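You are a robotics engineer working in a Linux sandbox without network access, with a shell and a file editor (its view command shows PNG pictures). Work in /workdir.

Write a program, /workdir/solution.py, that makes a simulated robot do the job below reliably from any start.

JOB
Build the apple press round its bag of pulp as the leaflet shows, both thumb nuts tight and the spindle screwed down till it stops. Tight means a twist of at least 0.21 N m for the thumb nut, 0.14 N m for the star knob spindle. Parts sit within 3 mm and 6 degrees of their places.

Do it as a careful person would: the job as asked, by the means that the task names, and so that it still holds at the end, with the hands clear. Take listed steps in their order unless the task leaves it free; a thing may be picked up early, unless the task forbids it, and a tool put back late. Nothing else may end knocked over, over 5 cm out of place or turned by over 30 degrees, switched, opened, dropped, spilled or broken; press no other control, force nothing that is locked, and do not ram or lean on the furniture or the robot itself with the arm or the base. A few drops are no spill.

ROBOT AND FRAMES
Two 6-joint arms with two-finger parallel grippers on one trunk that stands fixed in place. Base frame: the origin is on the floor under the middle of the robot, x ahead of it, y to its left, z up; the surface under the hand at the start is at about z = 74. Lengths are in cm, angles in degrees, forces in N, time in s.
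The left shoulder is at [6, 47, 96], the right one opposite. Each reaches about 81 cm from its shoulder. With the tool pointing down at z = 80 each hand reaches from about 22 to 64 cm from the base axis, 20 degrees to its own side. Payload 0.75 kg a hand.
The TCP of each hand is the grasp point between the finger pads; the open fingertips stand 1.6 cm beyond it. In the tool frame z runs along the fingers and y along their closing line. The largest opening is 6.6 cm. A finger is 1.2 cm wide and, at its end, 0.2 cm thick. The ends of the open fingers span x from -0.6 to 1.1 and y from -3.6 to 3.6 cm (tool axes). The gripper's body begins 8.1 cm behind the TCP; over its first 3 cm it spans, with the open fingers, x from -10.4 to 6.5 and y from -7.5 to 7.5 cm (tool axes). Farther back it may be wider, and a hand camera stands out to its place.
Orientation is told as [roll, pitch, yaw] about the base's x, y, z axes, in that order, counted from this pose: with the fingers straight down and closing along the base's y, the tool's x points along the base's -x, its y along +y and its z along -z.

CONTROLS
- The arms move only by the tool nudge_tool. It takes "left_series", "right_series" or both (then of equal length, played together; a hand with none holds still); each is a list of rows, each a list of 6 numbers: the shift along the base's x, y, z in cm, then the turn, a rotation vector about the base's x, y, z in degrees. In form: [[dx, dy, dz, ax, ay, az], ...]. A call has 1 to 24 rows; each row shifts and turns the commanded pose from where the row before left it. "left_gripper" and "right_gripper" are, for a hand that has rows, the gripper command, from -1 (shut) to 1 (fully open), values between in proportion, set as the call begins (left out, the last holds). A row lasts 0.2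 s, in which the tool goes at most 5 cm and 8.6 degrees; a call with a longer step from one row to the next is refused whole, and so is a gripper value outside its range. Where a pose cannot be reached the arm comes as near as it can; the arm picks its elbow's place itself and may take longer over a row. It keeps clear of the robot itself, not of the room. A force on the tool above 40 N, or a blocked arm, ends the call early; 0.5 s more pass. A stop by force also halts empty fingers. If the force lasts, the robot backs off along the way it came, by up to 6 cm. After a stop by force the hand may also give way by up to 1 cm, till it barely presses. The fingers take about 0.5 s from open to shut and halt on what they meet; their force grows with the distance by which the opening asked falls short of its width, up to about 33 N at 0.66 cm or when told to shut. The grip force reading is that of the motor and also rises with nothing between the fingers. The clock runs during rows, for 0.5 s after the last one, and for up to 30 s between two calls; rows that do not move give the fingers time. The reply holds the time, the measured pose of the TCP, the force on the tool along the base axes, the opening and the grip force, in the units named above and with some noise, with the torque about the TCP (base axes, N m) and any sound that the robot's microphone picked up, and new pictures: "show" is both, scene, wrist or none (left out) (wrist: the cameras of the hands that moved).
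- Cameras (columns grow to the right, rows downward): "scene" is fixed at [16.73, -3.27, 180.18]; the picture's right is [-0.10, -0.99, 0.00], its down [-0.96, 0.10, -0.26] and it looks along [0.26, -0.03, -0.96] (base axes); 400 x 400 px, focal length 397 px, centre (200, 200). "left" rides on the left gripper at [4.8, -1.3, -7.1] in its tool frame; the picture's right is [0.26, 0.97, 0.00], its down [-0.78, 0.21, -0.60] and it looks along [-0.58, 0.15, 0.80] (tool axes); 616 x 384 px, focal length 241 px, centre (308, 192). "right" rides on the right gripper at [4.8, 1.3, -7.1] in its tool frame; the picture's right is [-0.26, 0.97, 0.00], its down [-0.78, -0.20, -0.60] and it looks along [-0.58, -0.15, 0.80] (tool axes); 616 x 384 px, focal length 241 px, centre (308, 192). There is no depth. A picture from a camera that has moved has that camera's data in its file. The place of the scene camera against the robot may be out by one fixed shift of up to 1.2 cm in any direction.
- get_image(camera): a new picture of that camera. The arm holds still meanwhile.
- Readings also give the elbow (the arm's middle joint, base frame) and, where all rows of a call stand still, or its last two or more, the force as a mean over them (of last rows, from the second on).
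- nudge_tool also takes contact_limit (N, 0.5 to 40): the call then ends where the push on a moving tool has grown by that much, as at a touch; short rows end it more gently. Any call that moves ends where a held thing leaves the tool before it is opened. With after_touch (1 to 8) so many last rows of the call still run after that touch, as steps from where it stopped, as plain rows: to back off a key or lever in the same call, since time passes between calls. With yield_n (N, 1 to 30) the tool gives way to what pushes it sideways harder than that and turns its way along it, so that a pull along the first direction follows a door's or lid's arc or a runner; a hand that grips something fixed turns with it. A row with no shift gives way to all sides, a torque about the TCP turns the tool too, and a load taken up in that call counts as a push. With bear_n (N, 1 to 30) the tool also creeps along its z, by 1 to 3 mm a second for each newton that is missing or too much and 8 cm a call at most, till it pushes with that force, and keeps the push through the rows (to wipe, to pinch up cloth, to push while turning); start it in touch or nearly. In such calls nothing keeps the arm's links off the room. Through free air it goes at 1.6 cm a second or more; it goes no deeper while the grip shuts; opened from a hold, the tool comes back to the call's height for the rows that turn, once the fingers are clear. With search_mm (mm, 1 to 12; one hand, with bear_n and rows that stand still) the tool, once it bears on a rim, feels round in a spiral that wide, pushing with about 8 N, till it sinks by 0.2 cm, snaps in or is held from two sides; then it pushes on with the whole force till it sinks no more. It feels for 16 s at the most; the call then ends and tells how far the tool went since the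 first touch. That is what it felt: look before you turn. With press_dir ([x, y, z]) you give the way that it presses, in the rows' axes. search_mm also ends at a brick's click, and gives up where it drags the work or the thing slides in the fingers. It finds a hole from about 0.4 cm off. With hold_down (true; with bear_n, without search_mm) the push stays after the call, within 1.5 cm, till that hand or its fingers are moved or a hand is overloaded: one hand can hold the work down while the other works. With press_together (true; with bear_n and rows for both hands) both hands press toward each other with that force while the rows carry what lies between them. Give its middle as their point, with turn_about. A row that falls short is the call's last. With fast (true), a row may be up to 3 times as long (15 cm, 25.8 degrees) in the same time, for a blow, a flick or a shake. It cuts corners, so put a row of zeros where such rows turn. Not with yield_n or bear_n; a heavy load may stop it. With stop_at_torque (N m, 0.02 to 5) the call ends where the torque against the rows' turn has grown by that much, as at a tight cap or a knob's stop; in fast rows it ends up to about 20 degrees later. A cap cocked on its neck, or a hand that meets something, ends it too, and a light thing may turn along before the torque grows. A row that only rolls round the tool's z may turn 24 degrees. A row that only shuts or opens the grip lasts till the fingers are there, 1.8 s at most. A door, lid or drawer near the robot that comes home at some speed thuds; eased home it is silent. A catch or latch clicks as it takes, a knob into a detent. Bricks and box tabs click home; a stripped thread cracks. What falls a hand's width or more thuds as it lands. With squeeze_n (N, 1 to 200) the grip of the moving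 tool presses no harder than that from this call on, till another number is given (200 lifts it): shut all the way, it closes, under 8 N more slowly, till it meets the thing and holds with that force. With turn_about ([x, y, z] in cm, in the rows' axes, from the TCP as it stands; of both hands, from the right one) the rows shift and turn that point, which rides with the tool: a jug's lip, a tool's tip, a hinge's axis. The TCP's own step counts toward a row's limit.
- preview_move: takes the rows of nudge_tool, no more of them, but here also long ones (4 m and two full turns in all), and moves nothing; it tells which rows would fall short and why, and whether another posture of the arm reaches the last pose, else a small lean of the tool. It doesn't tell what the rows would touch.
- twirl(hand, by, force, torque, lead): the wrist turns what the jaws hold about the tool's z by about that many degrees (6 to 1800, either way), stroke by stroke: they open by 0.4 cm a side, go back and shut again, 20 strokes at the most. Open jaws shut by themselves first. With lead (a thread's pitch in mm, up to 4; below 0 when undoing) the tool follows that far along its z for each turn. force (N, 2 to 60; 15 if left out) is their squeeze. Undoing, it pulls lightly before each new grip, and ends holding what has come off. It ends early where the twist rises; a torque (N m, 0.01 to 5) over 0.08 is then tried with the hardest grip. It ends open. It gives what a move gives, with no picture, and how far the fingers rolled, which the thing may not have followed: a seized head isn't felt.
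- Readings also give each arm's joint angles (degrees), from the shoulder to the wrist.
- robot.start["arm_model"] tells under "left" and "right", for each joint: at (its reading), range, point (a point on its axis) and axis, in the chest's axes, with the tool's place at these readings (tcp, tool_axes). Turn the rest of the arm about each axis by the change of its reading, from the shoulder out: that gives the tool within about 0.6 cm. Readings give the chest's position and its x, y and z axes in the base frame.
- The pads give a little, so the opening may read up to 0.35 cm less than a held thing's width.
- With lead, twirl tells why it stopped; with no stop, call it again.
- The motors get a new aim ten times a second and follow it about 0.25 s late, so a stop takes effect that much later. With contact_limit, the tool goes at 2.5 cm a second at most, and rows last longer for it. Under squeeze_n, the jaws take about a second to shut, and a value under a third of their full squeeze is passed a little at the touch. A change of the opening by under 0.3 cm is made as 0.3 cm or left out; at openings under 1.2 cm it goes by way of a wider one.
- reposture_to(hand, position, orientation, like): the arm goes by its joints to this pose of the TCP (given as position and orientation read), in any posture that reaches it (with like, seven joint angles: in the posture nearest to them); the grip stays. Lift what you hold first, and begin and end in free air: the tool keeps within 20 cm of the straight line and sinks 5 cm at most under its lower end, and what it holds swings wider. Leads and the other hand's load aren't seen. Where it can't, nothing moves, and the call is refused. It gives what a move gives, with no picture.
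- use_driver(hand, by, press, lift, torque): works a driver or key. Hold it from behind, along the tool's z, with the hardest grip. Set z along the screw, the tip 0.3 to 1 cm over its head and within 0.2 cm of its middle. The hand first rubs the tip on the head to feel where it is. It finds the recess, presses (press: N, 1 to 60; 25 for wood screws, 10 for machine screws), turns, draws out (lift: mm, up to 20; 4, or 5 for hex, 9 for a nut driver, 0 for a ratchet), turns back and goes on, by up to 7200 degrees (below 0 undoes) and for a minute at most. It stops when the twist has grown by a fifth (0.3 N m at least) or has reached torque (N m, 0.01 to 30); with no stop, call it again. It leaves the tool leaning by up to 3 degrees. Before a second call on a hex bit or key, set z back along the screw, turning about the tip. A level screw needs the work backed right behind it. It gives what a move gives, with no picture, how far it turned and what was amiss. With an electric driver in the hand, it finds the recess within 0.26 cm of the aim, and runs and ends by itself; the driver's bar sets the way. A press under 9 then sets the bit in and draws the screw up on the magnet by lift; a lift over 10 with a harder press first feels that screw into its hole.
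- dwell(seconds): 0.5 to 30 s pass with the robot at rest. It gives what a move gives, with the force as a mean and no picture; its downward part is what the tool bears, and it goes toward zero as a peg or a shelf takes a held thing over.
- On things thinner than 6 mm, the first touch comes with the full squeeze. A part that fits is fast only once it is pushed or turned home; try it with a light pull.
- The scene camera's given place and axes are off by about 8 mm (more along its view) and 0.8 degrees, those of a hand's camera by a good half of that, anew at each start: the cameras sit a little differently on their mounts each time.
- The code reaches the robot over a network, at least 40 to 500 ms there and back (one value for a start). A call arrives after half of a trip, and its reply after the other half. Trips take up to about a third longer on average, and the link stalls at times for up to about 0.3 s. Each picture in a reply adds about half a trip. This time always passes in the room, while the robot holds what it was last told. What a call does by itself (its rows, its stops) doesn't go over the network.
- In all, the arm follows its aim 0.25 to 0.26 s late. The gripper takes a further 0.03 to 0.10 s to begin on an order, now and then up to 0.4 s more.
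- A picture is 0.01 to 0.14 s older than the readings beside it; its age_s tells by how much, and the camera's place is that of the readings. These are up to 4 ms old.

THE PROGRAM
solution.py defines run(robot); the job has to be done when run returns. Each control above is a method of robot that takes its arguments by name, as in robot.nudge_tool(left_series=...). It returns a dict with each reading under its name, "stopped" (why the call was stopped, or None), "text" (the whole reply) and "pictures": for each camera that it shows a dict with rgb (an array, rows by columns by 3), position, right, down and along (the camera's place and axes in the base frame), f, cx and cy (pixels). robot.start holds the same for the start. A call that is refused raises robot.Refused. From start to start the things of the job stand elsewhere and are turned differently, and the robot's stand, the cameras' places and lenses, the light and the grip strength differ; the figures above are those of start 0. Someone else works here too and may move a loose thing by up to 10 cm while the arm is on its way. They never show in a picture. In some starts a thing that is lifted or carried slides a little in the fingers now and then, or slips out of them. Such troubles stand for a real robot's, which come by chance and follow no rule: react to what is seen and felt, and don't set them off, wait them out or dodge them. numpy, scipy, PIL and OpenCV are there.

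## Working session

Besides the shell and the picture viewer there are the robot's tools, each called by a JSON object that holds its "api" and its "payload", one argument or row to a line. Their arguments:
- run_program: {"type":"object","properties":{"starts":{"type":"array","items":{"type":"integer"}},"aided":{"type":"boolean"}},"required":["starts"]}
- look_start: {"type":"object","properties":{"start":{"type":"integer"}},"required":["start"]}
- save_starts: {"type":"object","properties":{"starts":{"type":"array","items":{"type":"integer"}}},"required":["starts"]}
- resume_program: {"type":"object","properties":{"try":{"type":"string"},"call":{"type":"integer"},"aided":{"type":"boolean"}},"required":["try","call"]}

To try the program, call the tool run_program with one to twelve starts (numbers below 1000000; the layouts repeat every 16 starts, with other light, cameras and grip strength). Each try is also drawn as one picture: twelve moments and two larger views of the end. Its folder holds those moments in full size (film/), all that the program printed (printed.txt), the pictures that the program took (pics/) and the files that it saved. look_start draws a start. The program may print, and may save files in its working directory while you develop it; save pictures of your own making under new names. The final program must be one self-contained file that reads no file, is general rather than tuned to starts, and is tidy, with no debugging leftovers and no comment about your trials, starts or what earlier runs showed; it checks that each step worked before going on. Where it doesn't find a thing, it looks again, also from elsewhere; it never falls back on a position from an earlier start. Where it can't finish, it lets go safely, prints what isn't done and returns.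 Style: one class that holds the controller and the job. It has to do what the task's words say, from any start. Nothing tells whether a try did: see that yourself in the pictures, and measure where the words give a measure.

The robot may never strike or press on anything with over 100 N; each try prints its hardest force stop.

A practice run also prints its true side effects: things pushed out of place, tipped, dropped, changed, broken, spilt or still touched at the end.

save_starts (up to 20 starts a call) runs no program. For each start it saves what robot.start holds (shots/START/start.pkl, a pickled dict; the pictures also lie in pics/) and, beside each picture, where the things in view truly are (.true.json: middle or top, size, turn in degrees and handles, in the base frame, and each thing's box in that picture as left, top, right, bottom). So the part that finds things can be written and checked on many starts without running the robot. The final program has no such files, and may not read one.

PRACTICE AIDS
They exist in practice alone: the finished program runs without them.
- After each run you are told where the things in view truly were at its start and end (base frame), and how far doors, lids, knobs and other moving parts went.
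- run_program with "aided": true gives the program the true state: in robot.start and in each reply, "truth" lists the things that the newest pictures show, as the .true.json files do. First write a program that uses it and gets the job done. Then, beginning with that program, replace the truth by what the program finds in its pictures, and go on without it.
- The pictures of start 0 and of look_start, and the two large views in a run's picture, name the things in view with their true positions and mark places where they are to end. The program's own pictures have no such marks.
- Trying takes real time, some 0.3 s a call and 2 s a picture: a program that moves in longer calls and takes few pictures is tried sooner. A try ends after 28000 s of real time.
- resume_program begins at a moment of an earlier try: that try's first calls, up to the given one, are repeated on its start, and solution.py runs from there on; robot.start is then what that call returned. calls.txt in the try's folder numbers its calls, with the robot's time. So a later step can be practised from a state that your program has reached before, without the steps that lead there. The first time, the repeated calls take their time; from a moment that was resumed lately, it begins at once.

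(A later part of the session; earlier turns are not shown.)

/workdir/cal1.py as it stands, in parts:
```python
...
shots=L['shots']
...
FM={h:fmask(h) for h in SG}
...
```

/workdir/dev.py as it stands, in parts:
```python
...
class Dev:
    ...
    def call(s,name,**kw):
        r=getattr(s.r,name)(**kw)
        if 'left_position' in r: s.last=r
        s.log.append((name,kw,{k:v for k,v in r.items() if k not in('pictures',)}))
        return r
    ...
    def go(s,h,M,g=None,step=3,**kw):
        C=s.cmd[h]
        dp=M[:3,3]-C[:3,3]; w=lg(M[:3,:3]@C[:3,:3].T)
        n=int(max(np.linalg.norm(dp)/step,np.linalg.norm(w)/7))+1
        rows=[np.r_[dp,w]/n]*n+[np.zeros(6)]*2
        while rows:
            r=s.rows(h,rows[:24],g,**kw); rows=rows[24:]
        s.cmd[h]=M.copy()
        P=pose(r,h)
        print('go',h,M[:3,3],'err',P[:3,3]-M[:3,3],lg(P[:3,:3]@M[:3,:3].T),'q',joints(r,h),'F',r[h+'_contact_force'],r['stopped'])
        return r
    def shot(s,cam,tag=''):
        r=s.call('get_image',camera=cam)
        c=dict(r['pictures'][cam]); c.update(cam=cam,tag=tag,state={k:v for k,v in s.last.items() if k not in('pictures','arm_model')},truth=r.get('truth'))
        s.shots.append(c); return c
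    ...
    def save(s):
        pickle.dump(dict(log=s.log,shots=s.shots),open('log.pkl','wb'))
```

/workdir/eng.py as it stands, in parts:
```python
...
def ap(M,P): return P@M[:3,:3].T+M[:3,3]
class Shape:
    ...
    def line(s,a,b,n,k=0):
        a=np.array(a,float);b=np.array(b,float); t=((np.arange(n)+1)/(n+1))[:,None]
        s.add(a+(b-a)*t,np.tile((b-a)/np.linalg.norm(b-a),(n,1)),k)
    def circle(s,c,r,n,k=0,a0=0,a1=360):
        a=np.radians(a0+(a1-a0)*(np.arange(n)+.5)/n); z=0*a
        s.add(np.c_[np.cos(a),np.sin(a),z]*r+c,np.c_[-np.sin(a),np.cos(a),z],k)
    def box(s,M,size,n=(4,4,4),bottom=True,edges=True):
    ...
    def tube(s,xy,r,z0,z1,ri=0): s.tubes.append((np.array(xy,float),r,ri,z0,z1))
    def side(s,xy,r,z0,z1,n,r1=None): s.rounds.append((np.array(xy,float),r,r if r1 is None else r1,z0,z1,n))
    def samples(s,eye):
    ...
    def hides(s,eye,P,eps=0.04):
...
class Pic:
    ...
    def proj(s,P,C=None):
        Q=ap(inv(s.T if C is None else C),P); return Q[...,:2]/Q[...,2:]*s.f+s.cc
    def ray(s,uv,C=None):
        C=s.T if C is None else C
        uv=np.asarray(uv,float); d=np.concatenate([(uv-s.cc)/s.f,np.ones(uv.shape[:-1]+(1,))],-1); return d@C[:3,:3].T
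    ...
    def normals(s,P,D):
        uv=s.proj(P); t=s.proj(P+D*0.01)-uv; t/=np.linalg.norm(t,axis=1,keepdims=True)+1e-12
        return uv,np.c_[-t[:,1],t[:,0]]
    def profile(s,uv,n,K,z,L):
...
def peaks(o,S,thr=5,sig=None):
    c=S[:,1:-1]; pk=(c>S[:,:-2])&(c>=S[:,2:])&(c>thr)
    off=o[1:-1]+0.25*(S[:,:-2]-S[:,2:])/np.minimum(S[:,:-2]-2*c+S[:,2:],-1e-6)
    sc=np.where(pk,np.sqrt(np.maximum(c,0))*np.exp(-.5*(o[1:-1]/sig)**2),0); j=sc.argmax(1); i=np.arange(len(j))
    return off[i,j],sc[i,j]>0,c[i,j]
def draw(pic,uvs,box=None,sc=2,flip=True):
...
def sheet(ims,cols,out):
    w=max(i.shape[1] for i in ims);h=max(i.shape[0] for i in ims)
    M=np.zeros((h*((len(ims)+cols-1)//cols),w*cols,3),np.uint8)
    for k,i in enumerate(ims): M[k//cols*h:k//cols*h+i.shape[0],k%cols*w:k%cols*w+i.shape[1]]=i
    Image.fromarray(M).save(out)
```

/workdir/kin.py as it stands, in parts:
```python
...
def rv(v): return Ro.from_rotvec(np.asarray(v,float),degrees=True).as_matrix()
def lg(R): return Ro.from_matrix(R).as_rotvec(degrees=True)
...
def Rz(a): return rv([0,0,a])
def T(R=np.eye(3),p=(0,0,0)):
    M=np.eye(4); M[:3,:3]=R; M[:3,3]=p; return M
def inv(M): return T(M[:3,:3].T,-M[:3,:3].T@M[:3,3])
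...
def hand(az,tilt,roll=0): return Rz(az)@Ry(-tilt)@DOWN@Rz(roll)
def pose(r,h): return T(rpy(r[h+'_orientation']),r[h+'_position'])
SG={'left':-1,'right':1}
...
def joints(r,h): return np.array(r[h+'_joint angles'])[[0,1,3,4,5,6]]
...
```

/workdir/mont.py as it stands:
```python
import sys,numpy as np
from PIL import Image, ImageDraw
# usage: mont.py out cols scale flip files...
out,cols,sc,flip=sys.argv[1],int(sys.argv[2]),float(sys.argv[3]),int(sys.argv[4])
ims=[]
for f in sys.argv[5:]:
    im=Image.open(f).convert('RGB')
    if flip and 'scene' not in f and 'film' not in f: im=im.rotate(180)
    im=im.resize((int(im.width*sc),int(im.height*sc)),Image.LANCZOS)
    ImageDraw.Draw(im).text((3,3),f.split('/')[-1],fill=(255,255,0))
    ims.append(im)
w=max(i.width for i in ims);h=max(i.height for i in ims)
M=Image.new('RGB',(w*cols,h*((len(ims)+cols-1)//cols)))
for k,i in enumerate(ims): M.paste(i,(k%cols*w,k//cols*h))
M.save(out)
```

View /workdir/v/m.png

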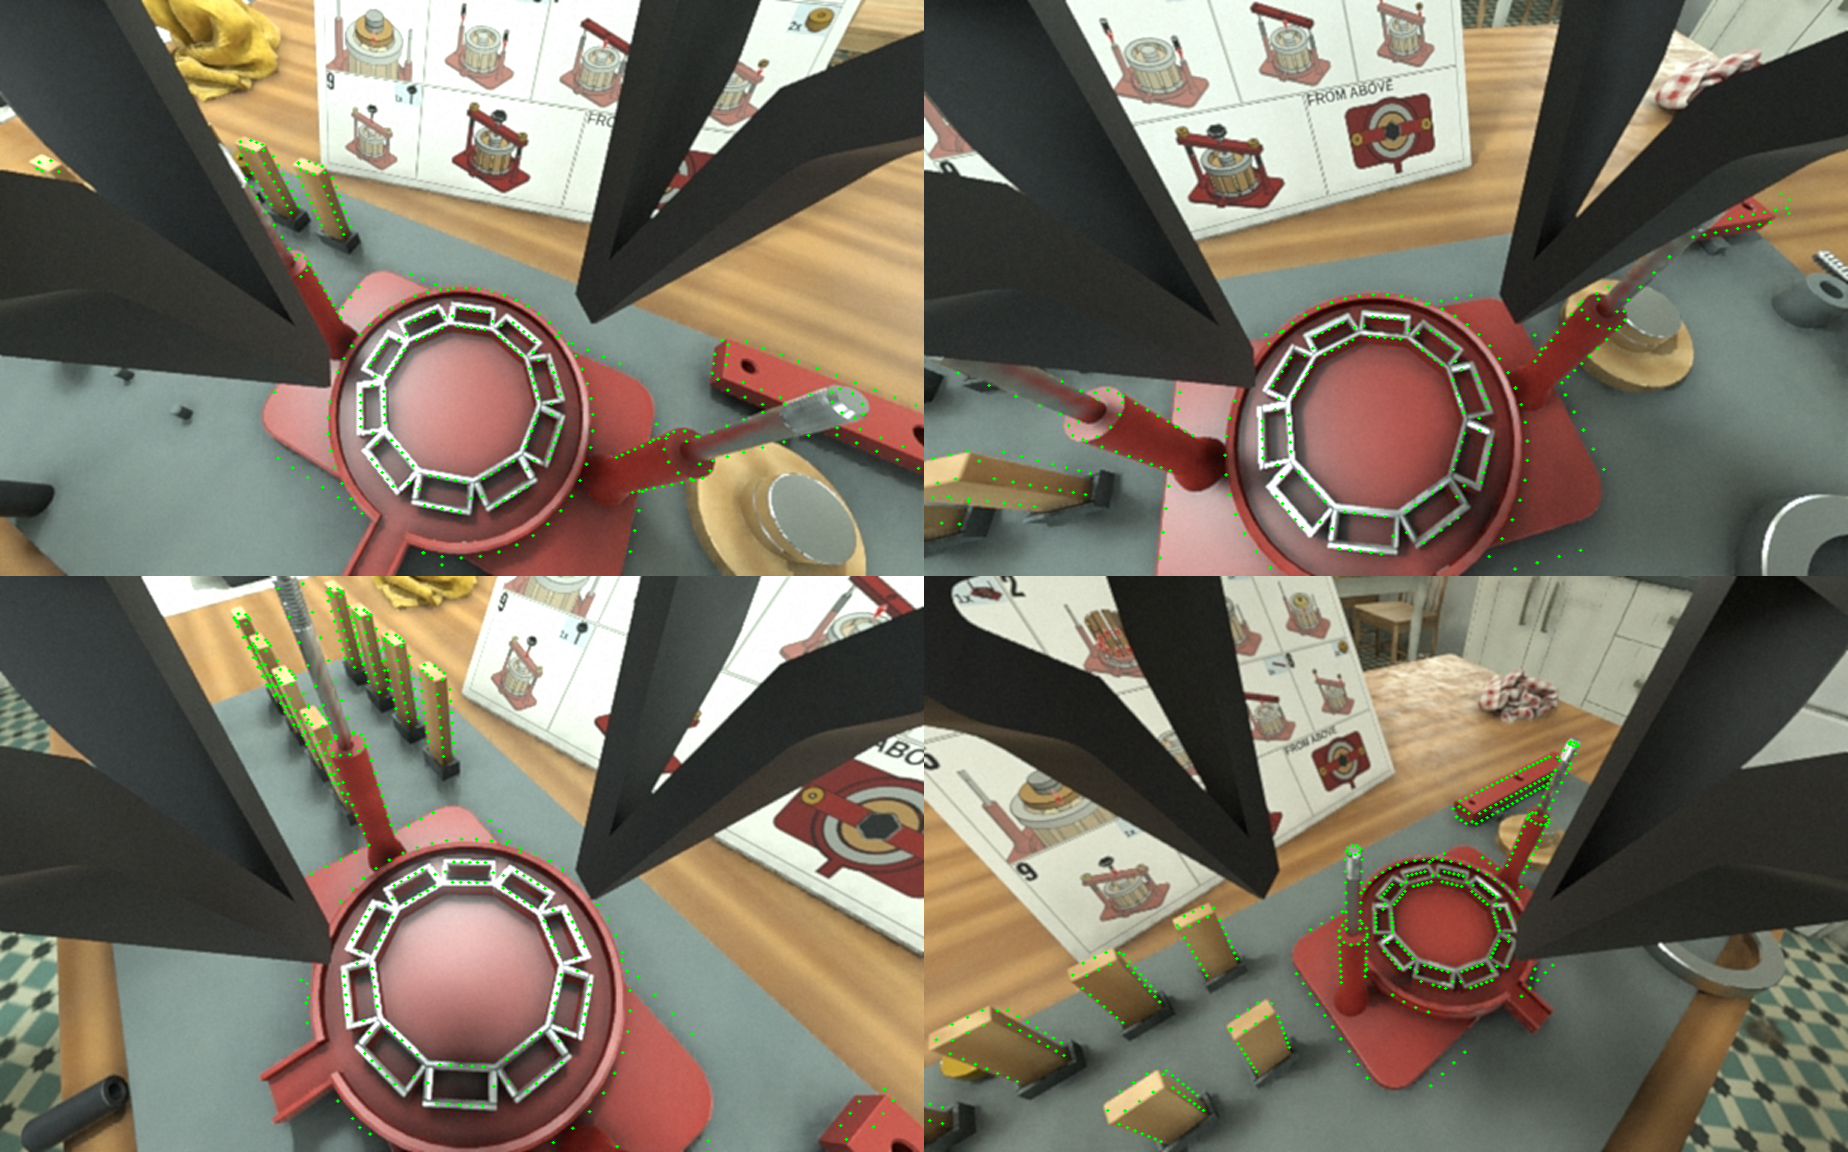

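```bash
cd /workdir; cat > ba.py <<'E'
from eng import *
def tw(C,x): return T(rv(x[3:])@C[:3,:3],C[:3,3]+x[:3])
def visible(p,s):
    P,D,K=s.samples(p.T[:3,3]); uv,n=p.normals(P,D); g=p.ok(P,uv); g[g]=~s.hides(p.T[:3,3],P[g]); return P,D,K,uv,n,g
def coarse(p,s,R=16):
    P,D,K,uv,n,g=visible(p,s); o,S=p.profile(uv[g],n[g],K[g],None,R*1.5)
    S=np.clip(S,0,25); sh=np.mgrid[-R:R+1,-R:R+1].reshape(2,-1).T
    j=np.round((sh@n[g].T-o[0])*2).astype(int); sc=S[np.arange(g.sum())[None],j].sum(1); b=sh[sc.argmax()]
    c=uv[g].mean(0); a0=p.ray(c+b); a1=p.ray(c); w=np.cross(a0,a1)/np.linalg.norm(a0)/np.linalg.norm(a1)
    p.T=tw(p.T,np.r_[0,0,0,np.degrees(w)])
def ba(pics,build,G,names,sigs,prior=(2,2,2,6,6,6),verbose=True):
    for sig in sigs:
        s=build(G); ds=[build({**G,k:G[k]+1e-3}) for k in names]
        N=6*len(pics)+len(names); H=np.zeros((N,N)); b=np.zeros(N); st=[]
        for i,p in enumerate(pics):
            P,D,K,uv,n,g=visible(p,s); P,K,uv,n=P[g],K[g],uv[g],n[g]
            o,S=p.profile(uv,n,K,None,int(2.5*sig+1)); e,ok,c=peaks(o,S,5,sig*1.2)
            w=ok*np.clip(c/25,0,1)/(1+(e/(.6*sig))**2)/.25
            J=np.zeros((len(P),N))
            for k in range(6): J[:,6*i+k]=((p.proj(P,tw(p.T,np.eye(6)[k]*1e-3))-uv)*n).sum(1)/1e-3
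            for k,d in enumerate(ds): J[:,6*len(pics)+k]=((p.proj(d.samples(p.T[:3,3])[0][g])-uv)*n).sum(1)/1e-3
            H+=J.T@(J*w[:,None]); b+=J.T@(w*e)
            x=np.r_[p.T[:3,3]-p.T0[:3,3],lg(p.T[:3,:3]@p.T0[:3,:3].T)]; W=1/np.array(prior,float)**2
            H[6*i:6*i+6,6*i:6*i+6]+=np.diag(W); b[6*i:6*i+6]-=W*x
            p.fit=(uv,e,ok); st.append((len(P),round(float((ok&(abs(e)<.7)).mean()),2)))
        k=np.arange(6*len(pics),N); H[k,k]+=4
        x=np.linalg.solve(H,b)
        for i,p in enumerate(pics): p.T=tw(p.T,x[6*i:6*i+6])
        for k,nm in enumerate(names): G[nm]+=x[6*len(pics)+k]
    if verbose:
        sd=np.sqrt(np.diag(np.linalg.inv(H)))[6*len(pics):]
        print(st); print(' '.join(f'{k}={G[k]:.3f}({d:.3f})' for k,d in zip(names,sd)))
def overlay(p,**k):
    uv,e,ok=p.fit; g=ok&(abs(e)<.8); return draw(p,[(uv[g],(0,255,0)),(uv[~g],(0,80,255))],**k)
E
cat > cal3.py <<'E'
from cal1 import *
from ba import *
G,TT=pickle.load(open('cal2.pkl','rb'))
G.update(st=.78,rc=5.39,sw=1.48,tr=7.6,tz=78.2,px=7,pyy=12.2,pz=75.6,yaw=0,tri=7.3,x0=28.5,x1=61,y0=-46,y1=29.5,hx=.8,hy=1.5,hz=76.3,stz=83.4,stw=2.4,stt=1.0,bz=76.9)
def build(g):
    s=Shape(); B=T(Rz(g['yaw']),[g['bx'],g['by'],0])
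    for k in range(10):
        M=B@T(Rz(90+36*k))@T(p=[g['rc'],0,g['zr']]); a,b=g['st'],g['sw']
        for p,q,n in(((a,-b),(a,b),5),((-a,-b),(-a,b),5),((-a,b),(a,b),1),((-a,-b),(a,-b),1)):
            s.line(ap(M,np.r_[p,0]),ap(M,np.r_[q,0]),n,1)
    for sg in(-1,1):
        xy=ap(B,np.array([0,sg*g['py'],0]))[:2]
        s.side(xy,g['rp'],79,g['zp'],8); s.tube(xy,g['rp'],75,g['zp']); s.circle(np.r_[xy,g['zp']],g['rp'],12)
        s.side(xy,g['rr'],g['zp'],g['zt']-.2,8); s.tube(xy,g['rr'],75,g['zt']); s.circle(np.r_[xy,g['zt']],g['rr']*.8,8)
        s.line(ap(B,np.array([-g['px']+2,sg*g['pyy'],g['pz']])),ap(B,np.array([g['px']-2,sg*g['pyy'],g['pz']])),10)
        s.line(ap(B,np.array([sg*g['px'],-g['pyy']+2,g['pz']])),ap(B,np.array([sg*g['px'],g['pyy']-2,g['pz']])),16)
    s.circle([g['bx'],g['by'],g['tz']],g['tr'],50,a0=-170,a1=170); s.tube([g['bx'],g['by']],g['tr'],75,g['tz']-.6)
    s.box(T(p=[g['bx'],g['by'],75.2]),[2*g['px'],2*g['pyy'],.6],edges=False)
    for x,y in [(x,y) for x in(56.5,48) for y in(26,20.2,14.4,8.6)]+[(39.5,26),(39.5,20.2)]:
        s.box(T(p=[x,y,g['stz']-3.5]),[g['stt'],g['stw'],7],(1,3,7),bottom=False)
    s.box(T(p=[58.5,-34,g['bz']]),[3.2,22.6,1.6],(3,20,1))
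    s.tube([50.5,-27],4.2,74.9,76.2); s.tube([50.5,-27],1.9,74.9,78.7); s.tube([41,-44.1],4.3,74.9,81.5); s.tube([32.5,-29.8],6.5,74.9,76.7)
    return s
if __name__=='__main__':
    idx=list(TT); pics=[Pic(shots[i],FM[shots[i]['cam']]) for i in idx]
    for p,i in zip(pics,idx): p.T=TT[i]
    names='bx by yaw rc st sw zr py rp zp rr zt tr tz px pyy pz'.split()
    ba(pics,build,G,names,[4,3,3,2,2,1.5,1,1,1])
    for i in(3,4,5,12,15,16):
        p=Pic(shots[i],FM[shots[i]['cam']]); j=0 if i<10 else 5
        p.T=p.T0@inv(pics[j].T0)@pics[j].T; s=build(G); coarse(p,s); ba([p],build,G,[],[4,3,3,2,2,1.5,1,1],verbose=False); pics.append(p); idx.append(i)
    ba(pics,build,G,names,[2,2,1.5,1,1,1,.7,.7])
    ba(pics,build,G,names+['stw','stt','bz'],[1,.7,.7,.7])
    pickle.dump((G,{i:p.T for i,p in zip(idx,pics)}),open('cal3.pkl','wb'))
    for i,p in zip(idx,pics):
        h=p.c['cam']; M=pose(p.c['state'],h); X=inv(M)@p.T0; M2=p.T@inv(X)
        print(i,h,'tcp err',M2[:3,3]-M[:3,3],'rot',lg(M2[:3,:3]@M[:3,:3].T),'tool',lg(M[:3,:3].T@M2[:3,:3]),(inv(M)@M2)[:3,3],joints(p.c['state'],h))
    sheet([overlay(pics[k],sc=1.5) for k in(0,2,5,10)],2,'v/m.png')
E
time python3 cal3.py
```

```text
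[(361, 0.83), (304, 0.8), (448, 0.82), (355, 0.8), (573, 0.75), (473, 0.87)]
bx=48.019(0.007) by=-8.015(0.011) yaw=0.042(0.025) rc=5.261(0.004) st=0.684(0.003) sw=1.339(0.007) zr=78.700(0.016) py=9.799(0.009) rp=0.875(0.003) zp=85.712(0.014) rr=0.369(0.003) zt=92.521(0.014) tr=7.473(0.006) tz=78.379(0.017) px=7.198(0.010) pyy=11.748(0.011) pz=75.980(0.020)
[(362, 0.8), (305, 0.75), (448, 0.8), (354, 0.82), (573, 0.77), (472, 0.89), (326, 0.75), (278, 0.79), (451, 0.77), (248, 0.78), (412, 0.8), (363, 0.81)]
bx=48.020(0.006) by=-8.028(0.008) yaw=0.049(0.021) rc=5.285(0.004) st=0.674(0.002) sw=1.344(0.006) zr=78.695(0.013) py=9.804(0.007) rp=0.875(0.002) zp=85.704(0.013) rr=0.373(0.003) zt=92.519(0.012) tr=7.475(0.005) tz=78.368(0.014) px=7.189(0.008) pyy=11.759(0.008) pz=75.987(0.016)
[(362, 0.8), (304, 0.78), (448, 0.83), (357, 0.87), (573, 0.82), (472, 0.93), (326, 0.76), (277, 0.8), (452, 0.76), (247, 0.9), (411, 0.91), (364, 0.83)]
bx=48.016(0.006) by=-8.010(0.008) yaw=0.037(0.022) rc=5.286(0.004) st=0.672(0.002) sw=1.344(0.006) zr=78.701(0.014) py=9.803(0.007) rp=0.875(0.002) zp=85.710(0.014) rr=0.373(0.003) zt=92.524(0.013) tr=7.474(0.005) tz=78.374(0.014) px=7.187(0.008) pyy=11.756(0.009) pz=75.995(0.017) stw=2.321(0.005) stt=0.961(0.004) bz=76.904(0.022)
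0 right tcp err [ 0.22 -0.49 -0.67] rot [-2.13  1.73  1.71] tool [ 0.54  2.73 -1.65] [ 0.14 -0.53  0.66] [43.6 45.3 42.8  1.2 92.3  3.6]
1 right tcp err [ 0.21 -0.65 -0.69] rot [-1.96  2.06  1.62] tool [ 1.96  2.07 -1.61] [-0.21 -0.66  0.68] [44.3 50.3 37.2  0.3 92.2 44.3]
2 right tcp err [ 0.17 -0.43 -0.63] rot [-2.1   1.55  1.74] tool [-0.71  2.57 -1.66] [ 0.34 -0.33  0.63] [ 42.3  50.4  40.5   1.5  90.7 -27.5]
11 left tcp err [-0.04  0.52 -0.1 ] rot [-0.72  3.01 -4.28] tool [0.72 2.99 4.29] [0.04 0.52 0.1 ] [37.7 30.5 68.  -0.1 81.7 37.6]
13 left tcp err [ 0.14  0.26 -0.1 ] rot [-1.48  1.85 -4.22] tool [ 2.76 -0.97  3.86] [0.25 0.18 0.05] [ 28.3  22.9  83.5   9.4  69.7 -54.6]
14 left tcp err [ 0.18  0.71 -0.17] rot [ 0.18  2.26 -4.69] tool [2.34 1.66 4.35] [0.44 0.6  0.09] [49.3 38.  49.   0.8 83.8 -0.4]
3 right tcp err [ 0.46 -0.32 -0.89] rot [-2.47  1.45  1.52] tool [ 0.42  2.73 -1.69] [ 0.15 -0.56  0.88] [42.5 23.1 80.6  0.5 57.7  2. ]
4 right tcp err [ 0.16 -0.75 -0.7 ] rot [-1.8   2.09  1.63] tool [ 2.39  1.34 -1.65] [-0.4  -0.65  0.71] [45.1 53.6 29.4 -0.5 97.  65.1]
5 right tcp err [-0.03 -0.03 -0.58] rot [-1.52  0.87  2.25] tool [-1.54  1.64 -1.74] [ 0.22 -0.    0.53] [ 30.1  30.7  53.5  18.4  88.7 -58.8]
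12 left tcp err [ 0.01  0.51 -0.1 ] rot [-1.01  2.71 -4.26] tool [2.52 1.48 4.24] [0.31 0.4  0.1 ] [35.9 30.6 70.6  0.7 78.9 -4.3]
15 left tcp err [ 0.31  0.85 -0.37] rot [ 1.65  2.45 -3.9 ] tool [0.62 2.83 3.95] [0.13 0.9  0.36] [ 55.7  37.7  51.  -11.7  76.4  36.5]
16 left tcp err [ 0.21  0.52 -0.12] rot [-0.73  1.06 -4.98] tool [ 2.77 -0.4   4.32] [ 0.49  0.3  -0.06] [ 40.7  39.1  46.4  13.4  80.4 -39.7]
real	0m5.009s
user	0m8.512s
sys	0m0.108s
```

View /workdir/v/m.png

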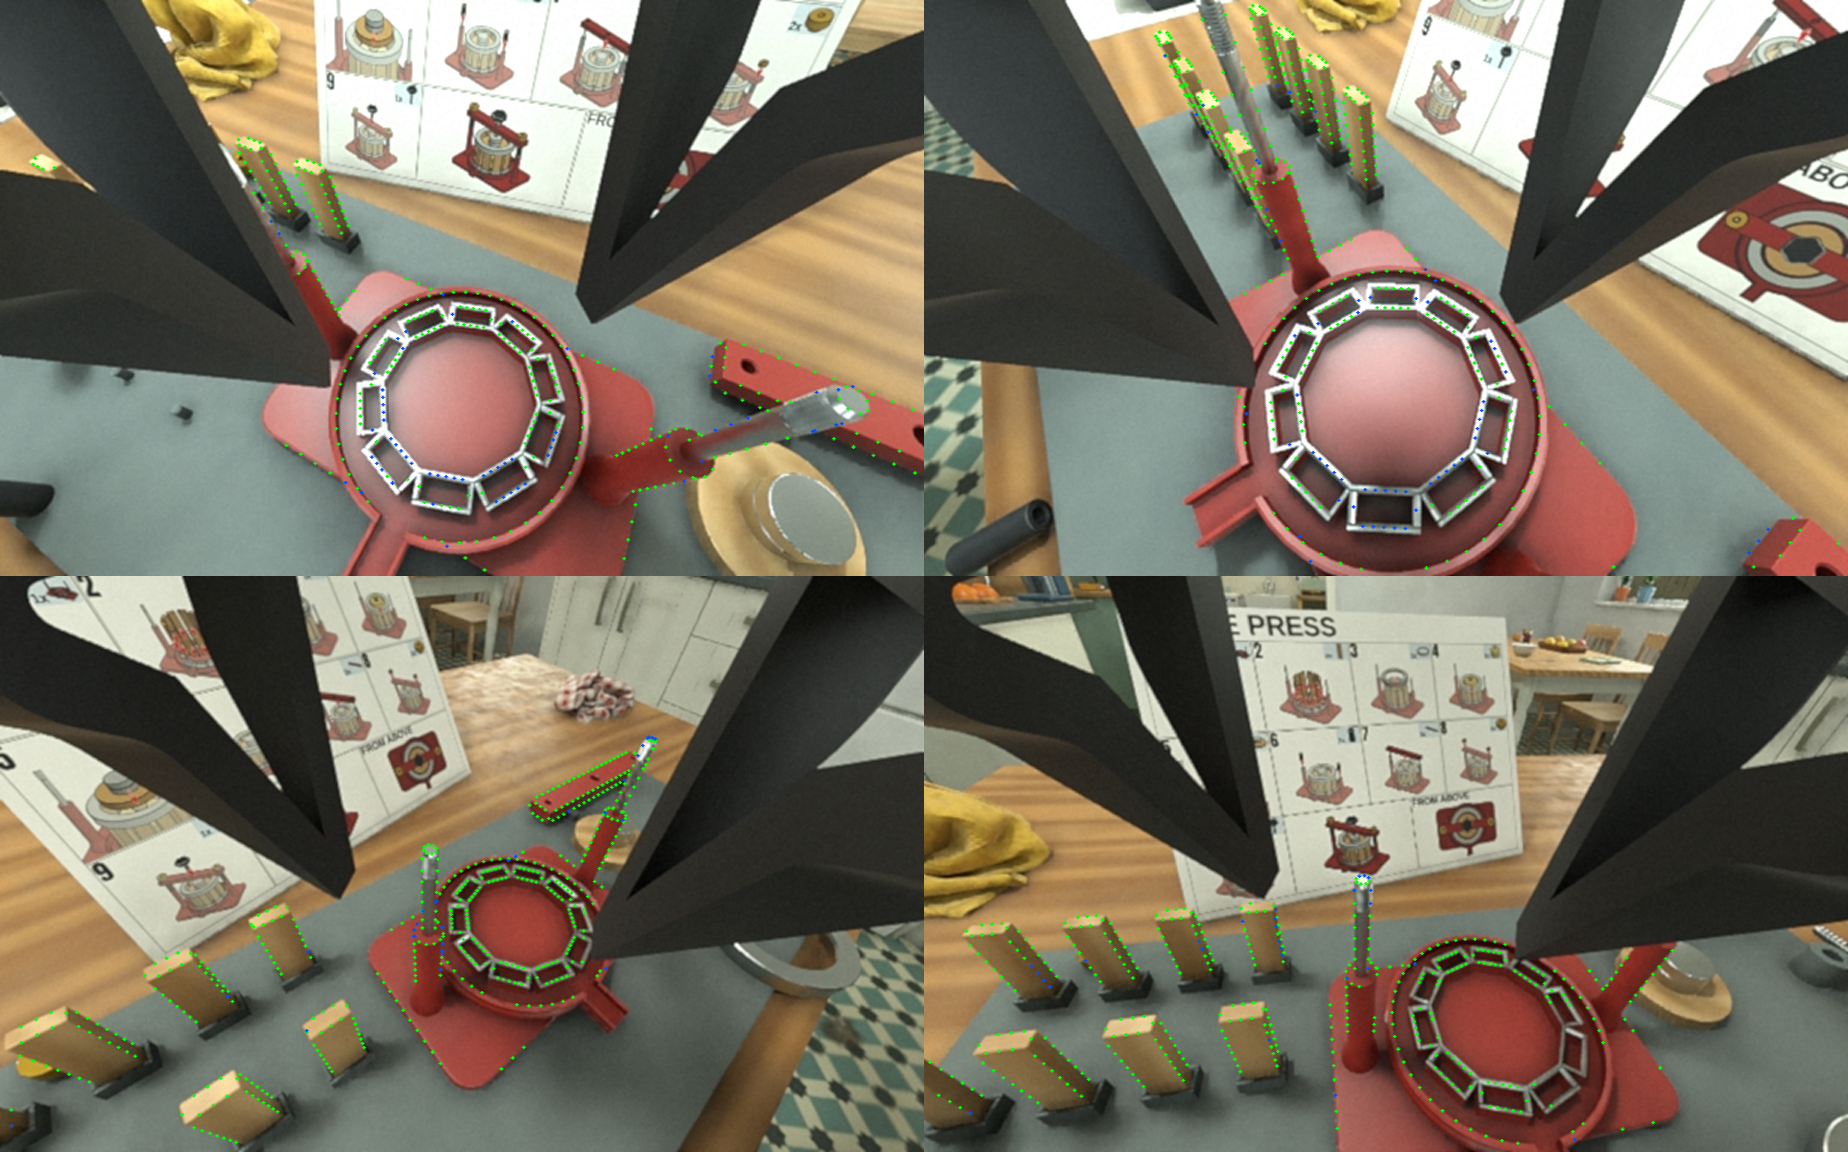

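```bash
cd /workdir; sed -i "s/print('go',h,/s.p('go',h,/" dev.py; cat >> dev.py <<'E'
    def p(s,*a):
        with open('log.txt','a') as f: print(*a,file=f)
E
cat > exp3.py <<'E'
import sys; sys.path.insert(0,'/workdir')
from dev import *
def run(robot):
    d=Dev(robot)
    d.go('right',T(hand(20,80),[48,-25,112]))
    d.go('left',T(hand(-20,80),[48,25,112]))
    for g in(1,.5,0,-.35,-.7,-1):
        d.call('nudge_tool',left_series=[[0]*6]*5,right_series=[[0]*6]*5,left_gripper=g,right_gripper=g)
        d.shot('right','g');d.shot('left','g')
        d.p(g,d.last['left_grip_width'],d.last['right_grip_width'],d.last['left_gripper_force'])
    d.go('left',T(hand(-60,50),[32,20,96]),g=1)
    d.go('right',T(hand(30,0),[36,-8,96]),g=-.4)
    for az in(30,120,75,-60,-20):
        d.go('right',T(hand(az,0),[36,-8,96])); d.shot('left','az%d'%az)
    d.go('left',T(hand(-60,50),[34,8,93]),g=1)
    for az in(30,120):
        d.go('right',T(hand(az,0),[38,-4,94])); d.shot('left','near%d'%az)
    d.shot('scene')
    d.save()
E
cp exp3.py solution.py
```

```text
(no output)
```

{"api": "run_program", "payload": {
  "starts": [0]
}}

```text
start 0: the program ran to its end; ended at 51 s after 38 calls; force stops 0; side effects: none; picture: runs/005_start0/film.png
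truly, at the start (base frame, cm): stave middle [56.5, 26.0, 79.1], turned -90.0 degrees; stave middle [56.5, 20.2, 79.1], turned -90.0 degrees; stave middle [56.5, 14.4, 79.1], turned -90.0 degrees; stave middle [56.5, 8.6, 79.1], turned -90.0 degrees; stave middle [48.0, 26.0, 79.1], turned -90.0 degrees; stave middle [48.0, 20.2, 79.1], turned -90.0 degrees; stave middle [48.0, 14.4, 79.1], turned -90.0 degrees; stave middle [48.0, 8.6, 79.1], turned -90.0 degrees; stave middle [39.5, 26.0, 79.1], turned -90.0 degrees; stave middle [39.5, 20.2, 79.1], turned -90.0 degrees; steel hoop middle [32.5, -29.8, 75.8], turned 12.0 degrees; apple pulp bag middle [41.0, -44.1, 78.9], turned -95.0 degrees; pressing plate middle [50.5, -27.0, 76.8], turned -90.0 degrees; cross beam middle [58.5, -34.0, 76.9], turned -90.0 degrees; black sleeve middle [31.5, 12.4, 76.7], turned 36.0 degrees; black sleeve middle [27.7, -2.3, 74.8], turned -91.0 degrees
truly, at the end (base frame, cm): stave middle [56.5, 20.2, 79.1], turned -90.0 degrees; stave middle [56.5, 14.4, 79.1], turned -90.0 degrees; stave middle [56.5, 8.6, 79.1], turned -90.0 degrees; stave middle [48.0, 14.4, 79.1], turned -90.0 degrees; stave middle [48.0, 8.6, 79.1], turned -90.0 degrees; stave middle [39.5, 20.2, 79.1], turned -90.0 degrees; steel hoop middle [32.5, -29.8, 75.8], turned 12.0 degrees; apple pulp bag middle [41.0, -44.1, 78.9], turned -95.0 degrees; pressing plate middle [50.5, -27.0, 76.8], turned -90.0 degrees; cross beam middle [58.5, -34.0, 76.9], turned -90.0 degrees; black sleeve middle [31.5, 12.4, 76.7], turned 36.0 degrees; black sleeve middle [27.7, -2.3, 74.8], turned -91.0 degrees; thumb nut middle [32.4, 35.2, 74.8], turned 23.0 degrees; thumb nut middle [60.1, 23.5, 75.7], turned 79.0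 degrees; star knob spindle middle [49.3, -46.2, 77.1], turned -91.0 degrees; press base middle [46.7, -8.0, 83.7], turned -90.0 degrees
```

```bash
cd /workdir; grep -v ^go runs/005_start0/log.txt; P=runs/005_start0/pics; L=($(ls $P/*left.png)); R=($(ls $P/*right.png)); python3 mont.py v/m.png 3 1 1 ${R[1]} ${R[4]} ${R[6]} ${L[@]:7:7} ${L[4]} $(ls $P/*scene.png | tail -1)
```

```text
1 6.59 6.59 0.1
0.5 4.99 4.99 0.1
0 3.31 3.31 0.1
-0.35 2.11 2.11 0.0
-0.7 1.01 1.01 0.0
-1 0.0 0.0 26.0
```

View /workdir/v/m.png

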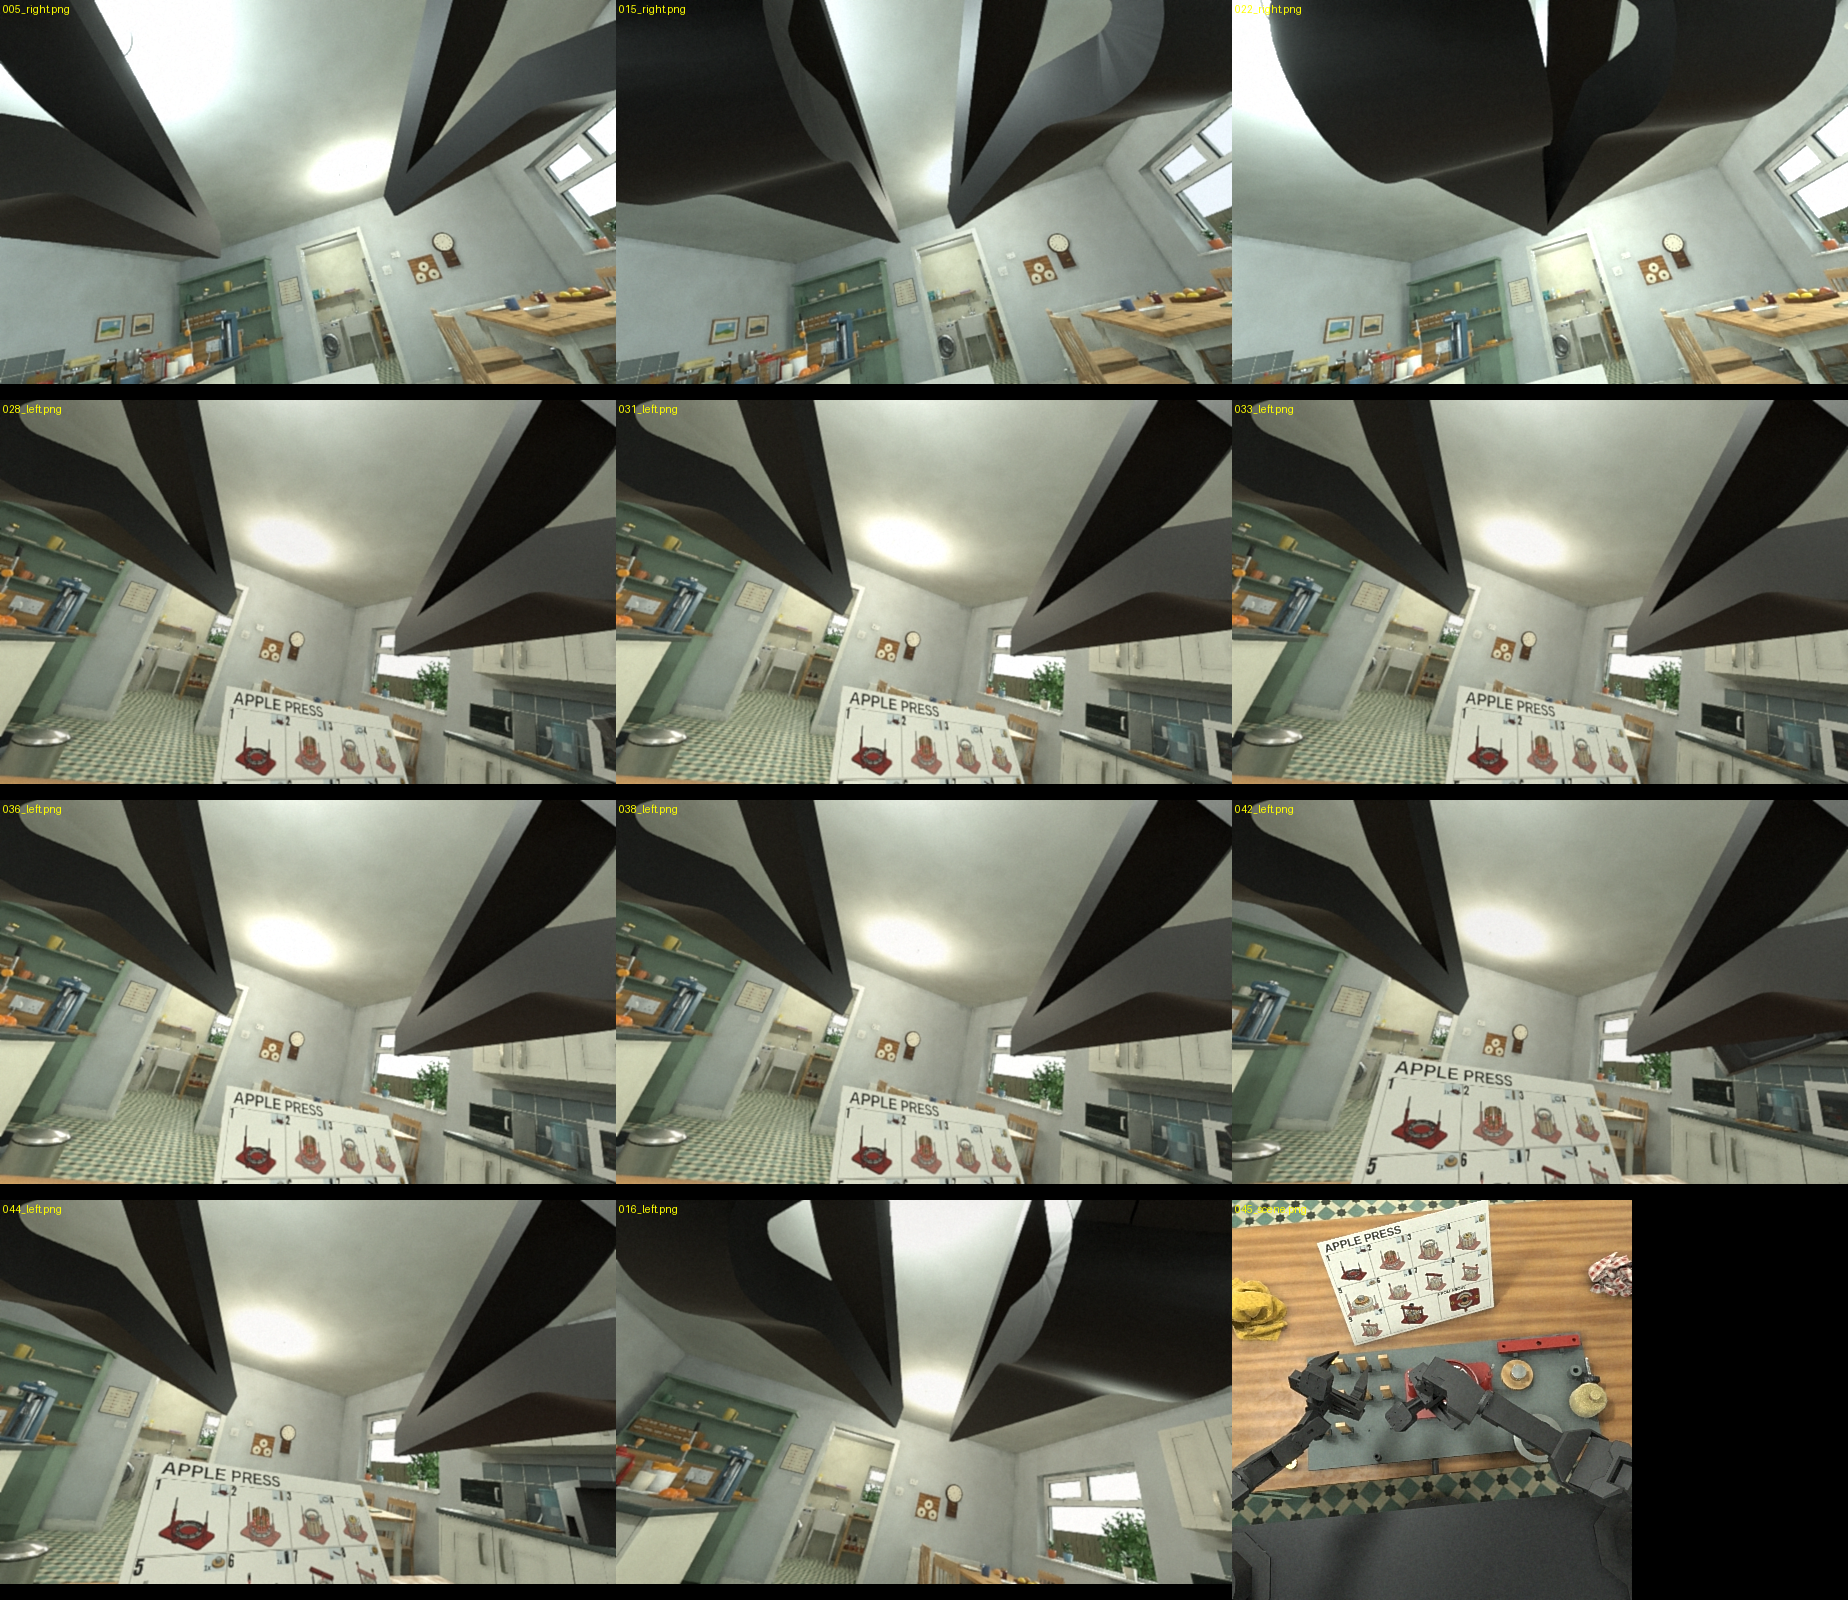

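```bash
cd /workdir; grep ^go runs/005_start0/log.txt | cut -c1-230; python3 -c "
import pickle
L=pickle.load(open('runs/005_start0/log.pkl','rb'))
for n,k,r in L['log']:
    if r.get('stopped'): print(r['text'][:300])
"
```

```text
go right [ 48. -25. 112.] err [0.25 0.54 0.15] [-0.09  0.61  1.49] q [  32.6  -10.3  121.3 -132.2   14.8  135.4] F [4.3, 4.5, 1.4] None
go left [ 48.  25. 112.] err [-0.12 -0.29  0.29] [ 0.05  0.09 -1.1 ] q [  32.9  -11.2  122.2 -132.1   15.8  135.2] F [0.6, -1.1, 2.5] None
go left [32. 20. 96.] err [11.5   3.64 10.93] [-14.55 -14.61  28.19] q [  32.3  -14.5  130.  -171.6    5.9  171.6] F [1.6, -7.1, -0.4] None
go right [36. -8. 96.] err [-0.02 -0.24  0.29] [ 0.24  0.6  -0.4 ] q [52.  27.9 68.8  0.6 83.6 22.3] F [-5.2, -6.3, -1.2] None
go right [36. -8. 96.] err [-0.05 -0.2   0.3 ] [ 0.32  0.65 -0.3 ] q [52.  27.9 68.7  0.8 83.6 22.2] F [-5.4, -6.3, -1.6] None
go right [36. -8. 96.] err [-0.05  0.12  0.25] [-0.76  2.33 -0.39] q [ 52.   29.9  65.6   1.4  86.6 -67.8] F [-0.2, -0.5, 0.2] None
go right [36. -8. 96.] err [ 0.06  0.21 -0.3 ] [-0.31  1.95  0.19] q [ 52.   29.9  66.6   1.3  84.9 -23.3] F [5.5, 7.1, 0.8] None
go right [36. -8. 96.] err [ 0.05 -0.2  -0.34] [-1.92 -0.07  0.09] q [ 52.7  29.1  68.   -1.2  84.4 112.7] F [-2.3, -4.5, -3.0] None
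go right [36. -8. 96.] err [ 0.    0.15 -0.3 ] [-0.85 -0.01 -0.4 ] q [52.7 29.1 67.9 -0.5 83.7 73.1] F [2.2, 1.9, -0.1] None
go left [34.  8. 93.] err [11.07  3.98 10.61] [-13.41 -15.46  26.63] q [  47.3    4.3  115.9 -123.2   17.2  127.6] F [-3.7, 4.6, -1.0] None
go right [38. -4. 94.] err [ 0.23 -0.26  0.22] [ 0.22  0.82 -0.6 ] q [52.7 39.5 52.8  0.8 88.1 23.2] F [-6.2, -9.2, -3.1] None
go right [38. -4. 94.] err [ 0.1  -0.01  0.15] [-0.95  2.45 -0.29] q [ 52.8  41.8  48.8   1.4  91.6 -66.9] F [-0.8, -1.7, 0.3] None
```

```bash
cd /workdir; python3 -c "
import pickle
L=pickle.load(open('runs/005_start0/log.pkl','rb'))
for i,(n,k,r) in enumerate(L['log']):
    if n=='nudge_tool' and 'left_series' in k and 'right_series' not in k: print(i,len(k['left_series']),[l for l in r['text'].split('\n') if not l.startswith(('left_','right_','chest'))], [a for a in r if not a.startswith(('left_','right_','chest'))])
"
```

```text
1 14 ['clock: 7.1', "left joints allow a turn about the tool's z of: [310.0, -40.0]"] ['stopped', 'text', 'clock', "left joints allow a turn about the tool's z of"]
20 10 ['clock: 22.6', 'left hand out of reach, approached as far as the arm can: row 3 (row 3: joint 4, 6 at its end (1 is at the shoulder); short by 1.7 cm and 4.0 degrees)', "left joints allow a turn about the tool's z of: [340.0, -10.0]"] ['stopped', 'text', 'clock', 'left hand out of reach, approached as far as the arm can', "left joints allow a turn about the tool's z of"]
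32 7 ['clock: 44.3', "left joints allow a turn about the tool's z of: [300.0, -50.0]"] ['stopped', 'text', 'clock', "left joints allow a turn about the tool's z of"]
```

```bash
cd /workdir; cat > t3.py <<'E'
from eng import *
import pickle
np.set_printoptions(precision=2,suppress=True,linewidth=170)
ims=[]
for h in SG:
  for s in range(16):
    d=pickle.load(open(f'shots/{s}/start.pkl','rb')); p=Pic(d['pictures'][h]); X=inv(pose(d,h))@p.T0
    if s<6: print(s,h,X[:3,3],lg(X[:3,:3]),d[h+'_grip_width'])
    if s<8 and h=='right':
        tips=np.array([[x,y,1.6] for x in(-.6,1.1) for y in(-3.3,3.3)]+[[0,0,0]])
        ims.append(draw(p,[(p.proj(ap(pose(d,h),tips)),(0,255,0))],box=(180,170,440,290),sc=3))
sheet(ims,2,'v/m.png')
E
python3 t3.py
```

```text
0 left [ 4.84 -1.24 -7.1 ] [-31.1  -23.92  72.34] 6.59
1 left [ 4.83 -1.27 -7.06] [-31.24 -23.98  72.41] 6.61
2 left [ 4.76 -1.26 -7.09] [-31.08 -23.97  72.44] 6.6
3 left [ 4.81 -1.27 -7.1 ] [-31.05 -24.03  72.62] 6.6
4 left [ 4.78 -1.23 -7.1 ] [-31.09 -24.    72.4 ] 6.6
5 left [ 4.83 -1.29 -7.07] [-31.21 -24.11  72.43] 6.6
0 right [ 4.73  1.25 -7.06] [-25.69 -33.4  100.67] 6.59
1 right [ 4.76  1.23 -7.06] [-25.75 -33.43 100.68] 6.61
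2 right [ 4.88  1.26 -7.08] [-25.64 -33.37 100.79] 6.6
3 right [ 4.76  1.24 -7.1 ] [-25.68 -33.39 100.91] 6.6
4 right [ 4.86  1.26 -7.08] [-25.67 -33.42 100.76] 6.6
5 right [ 4.76  1.33 -7.08] [-25.83 -33.45 100.77] 6.6
```

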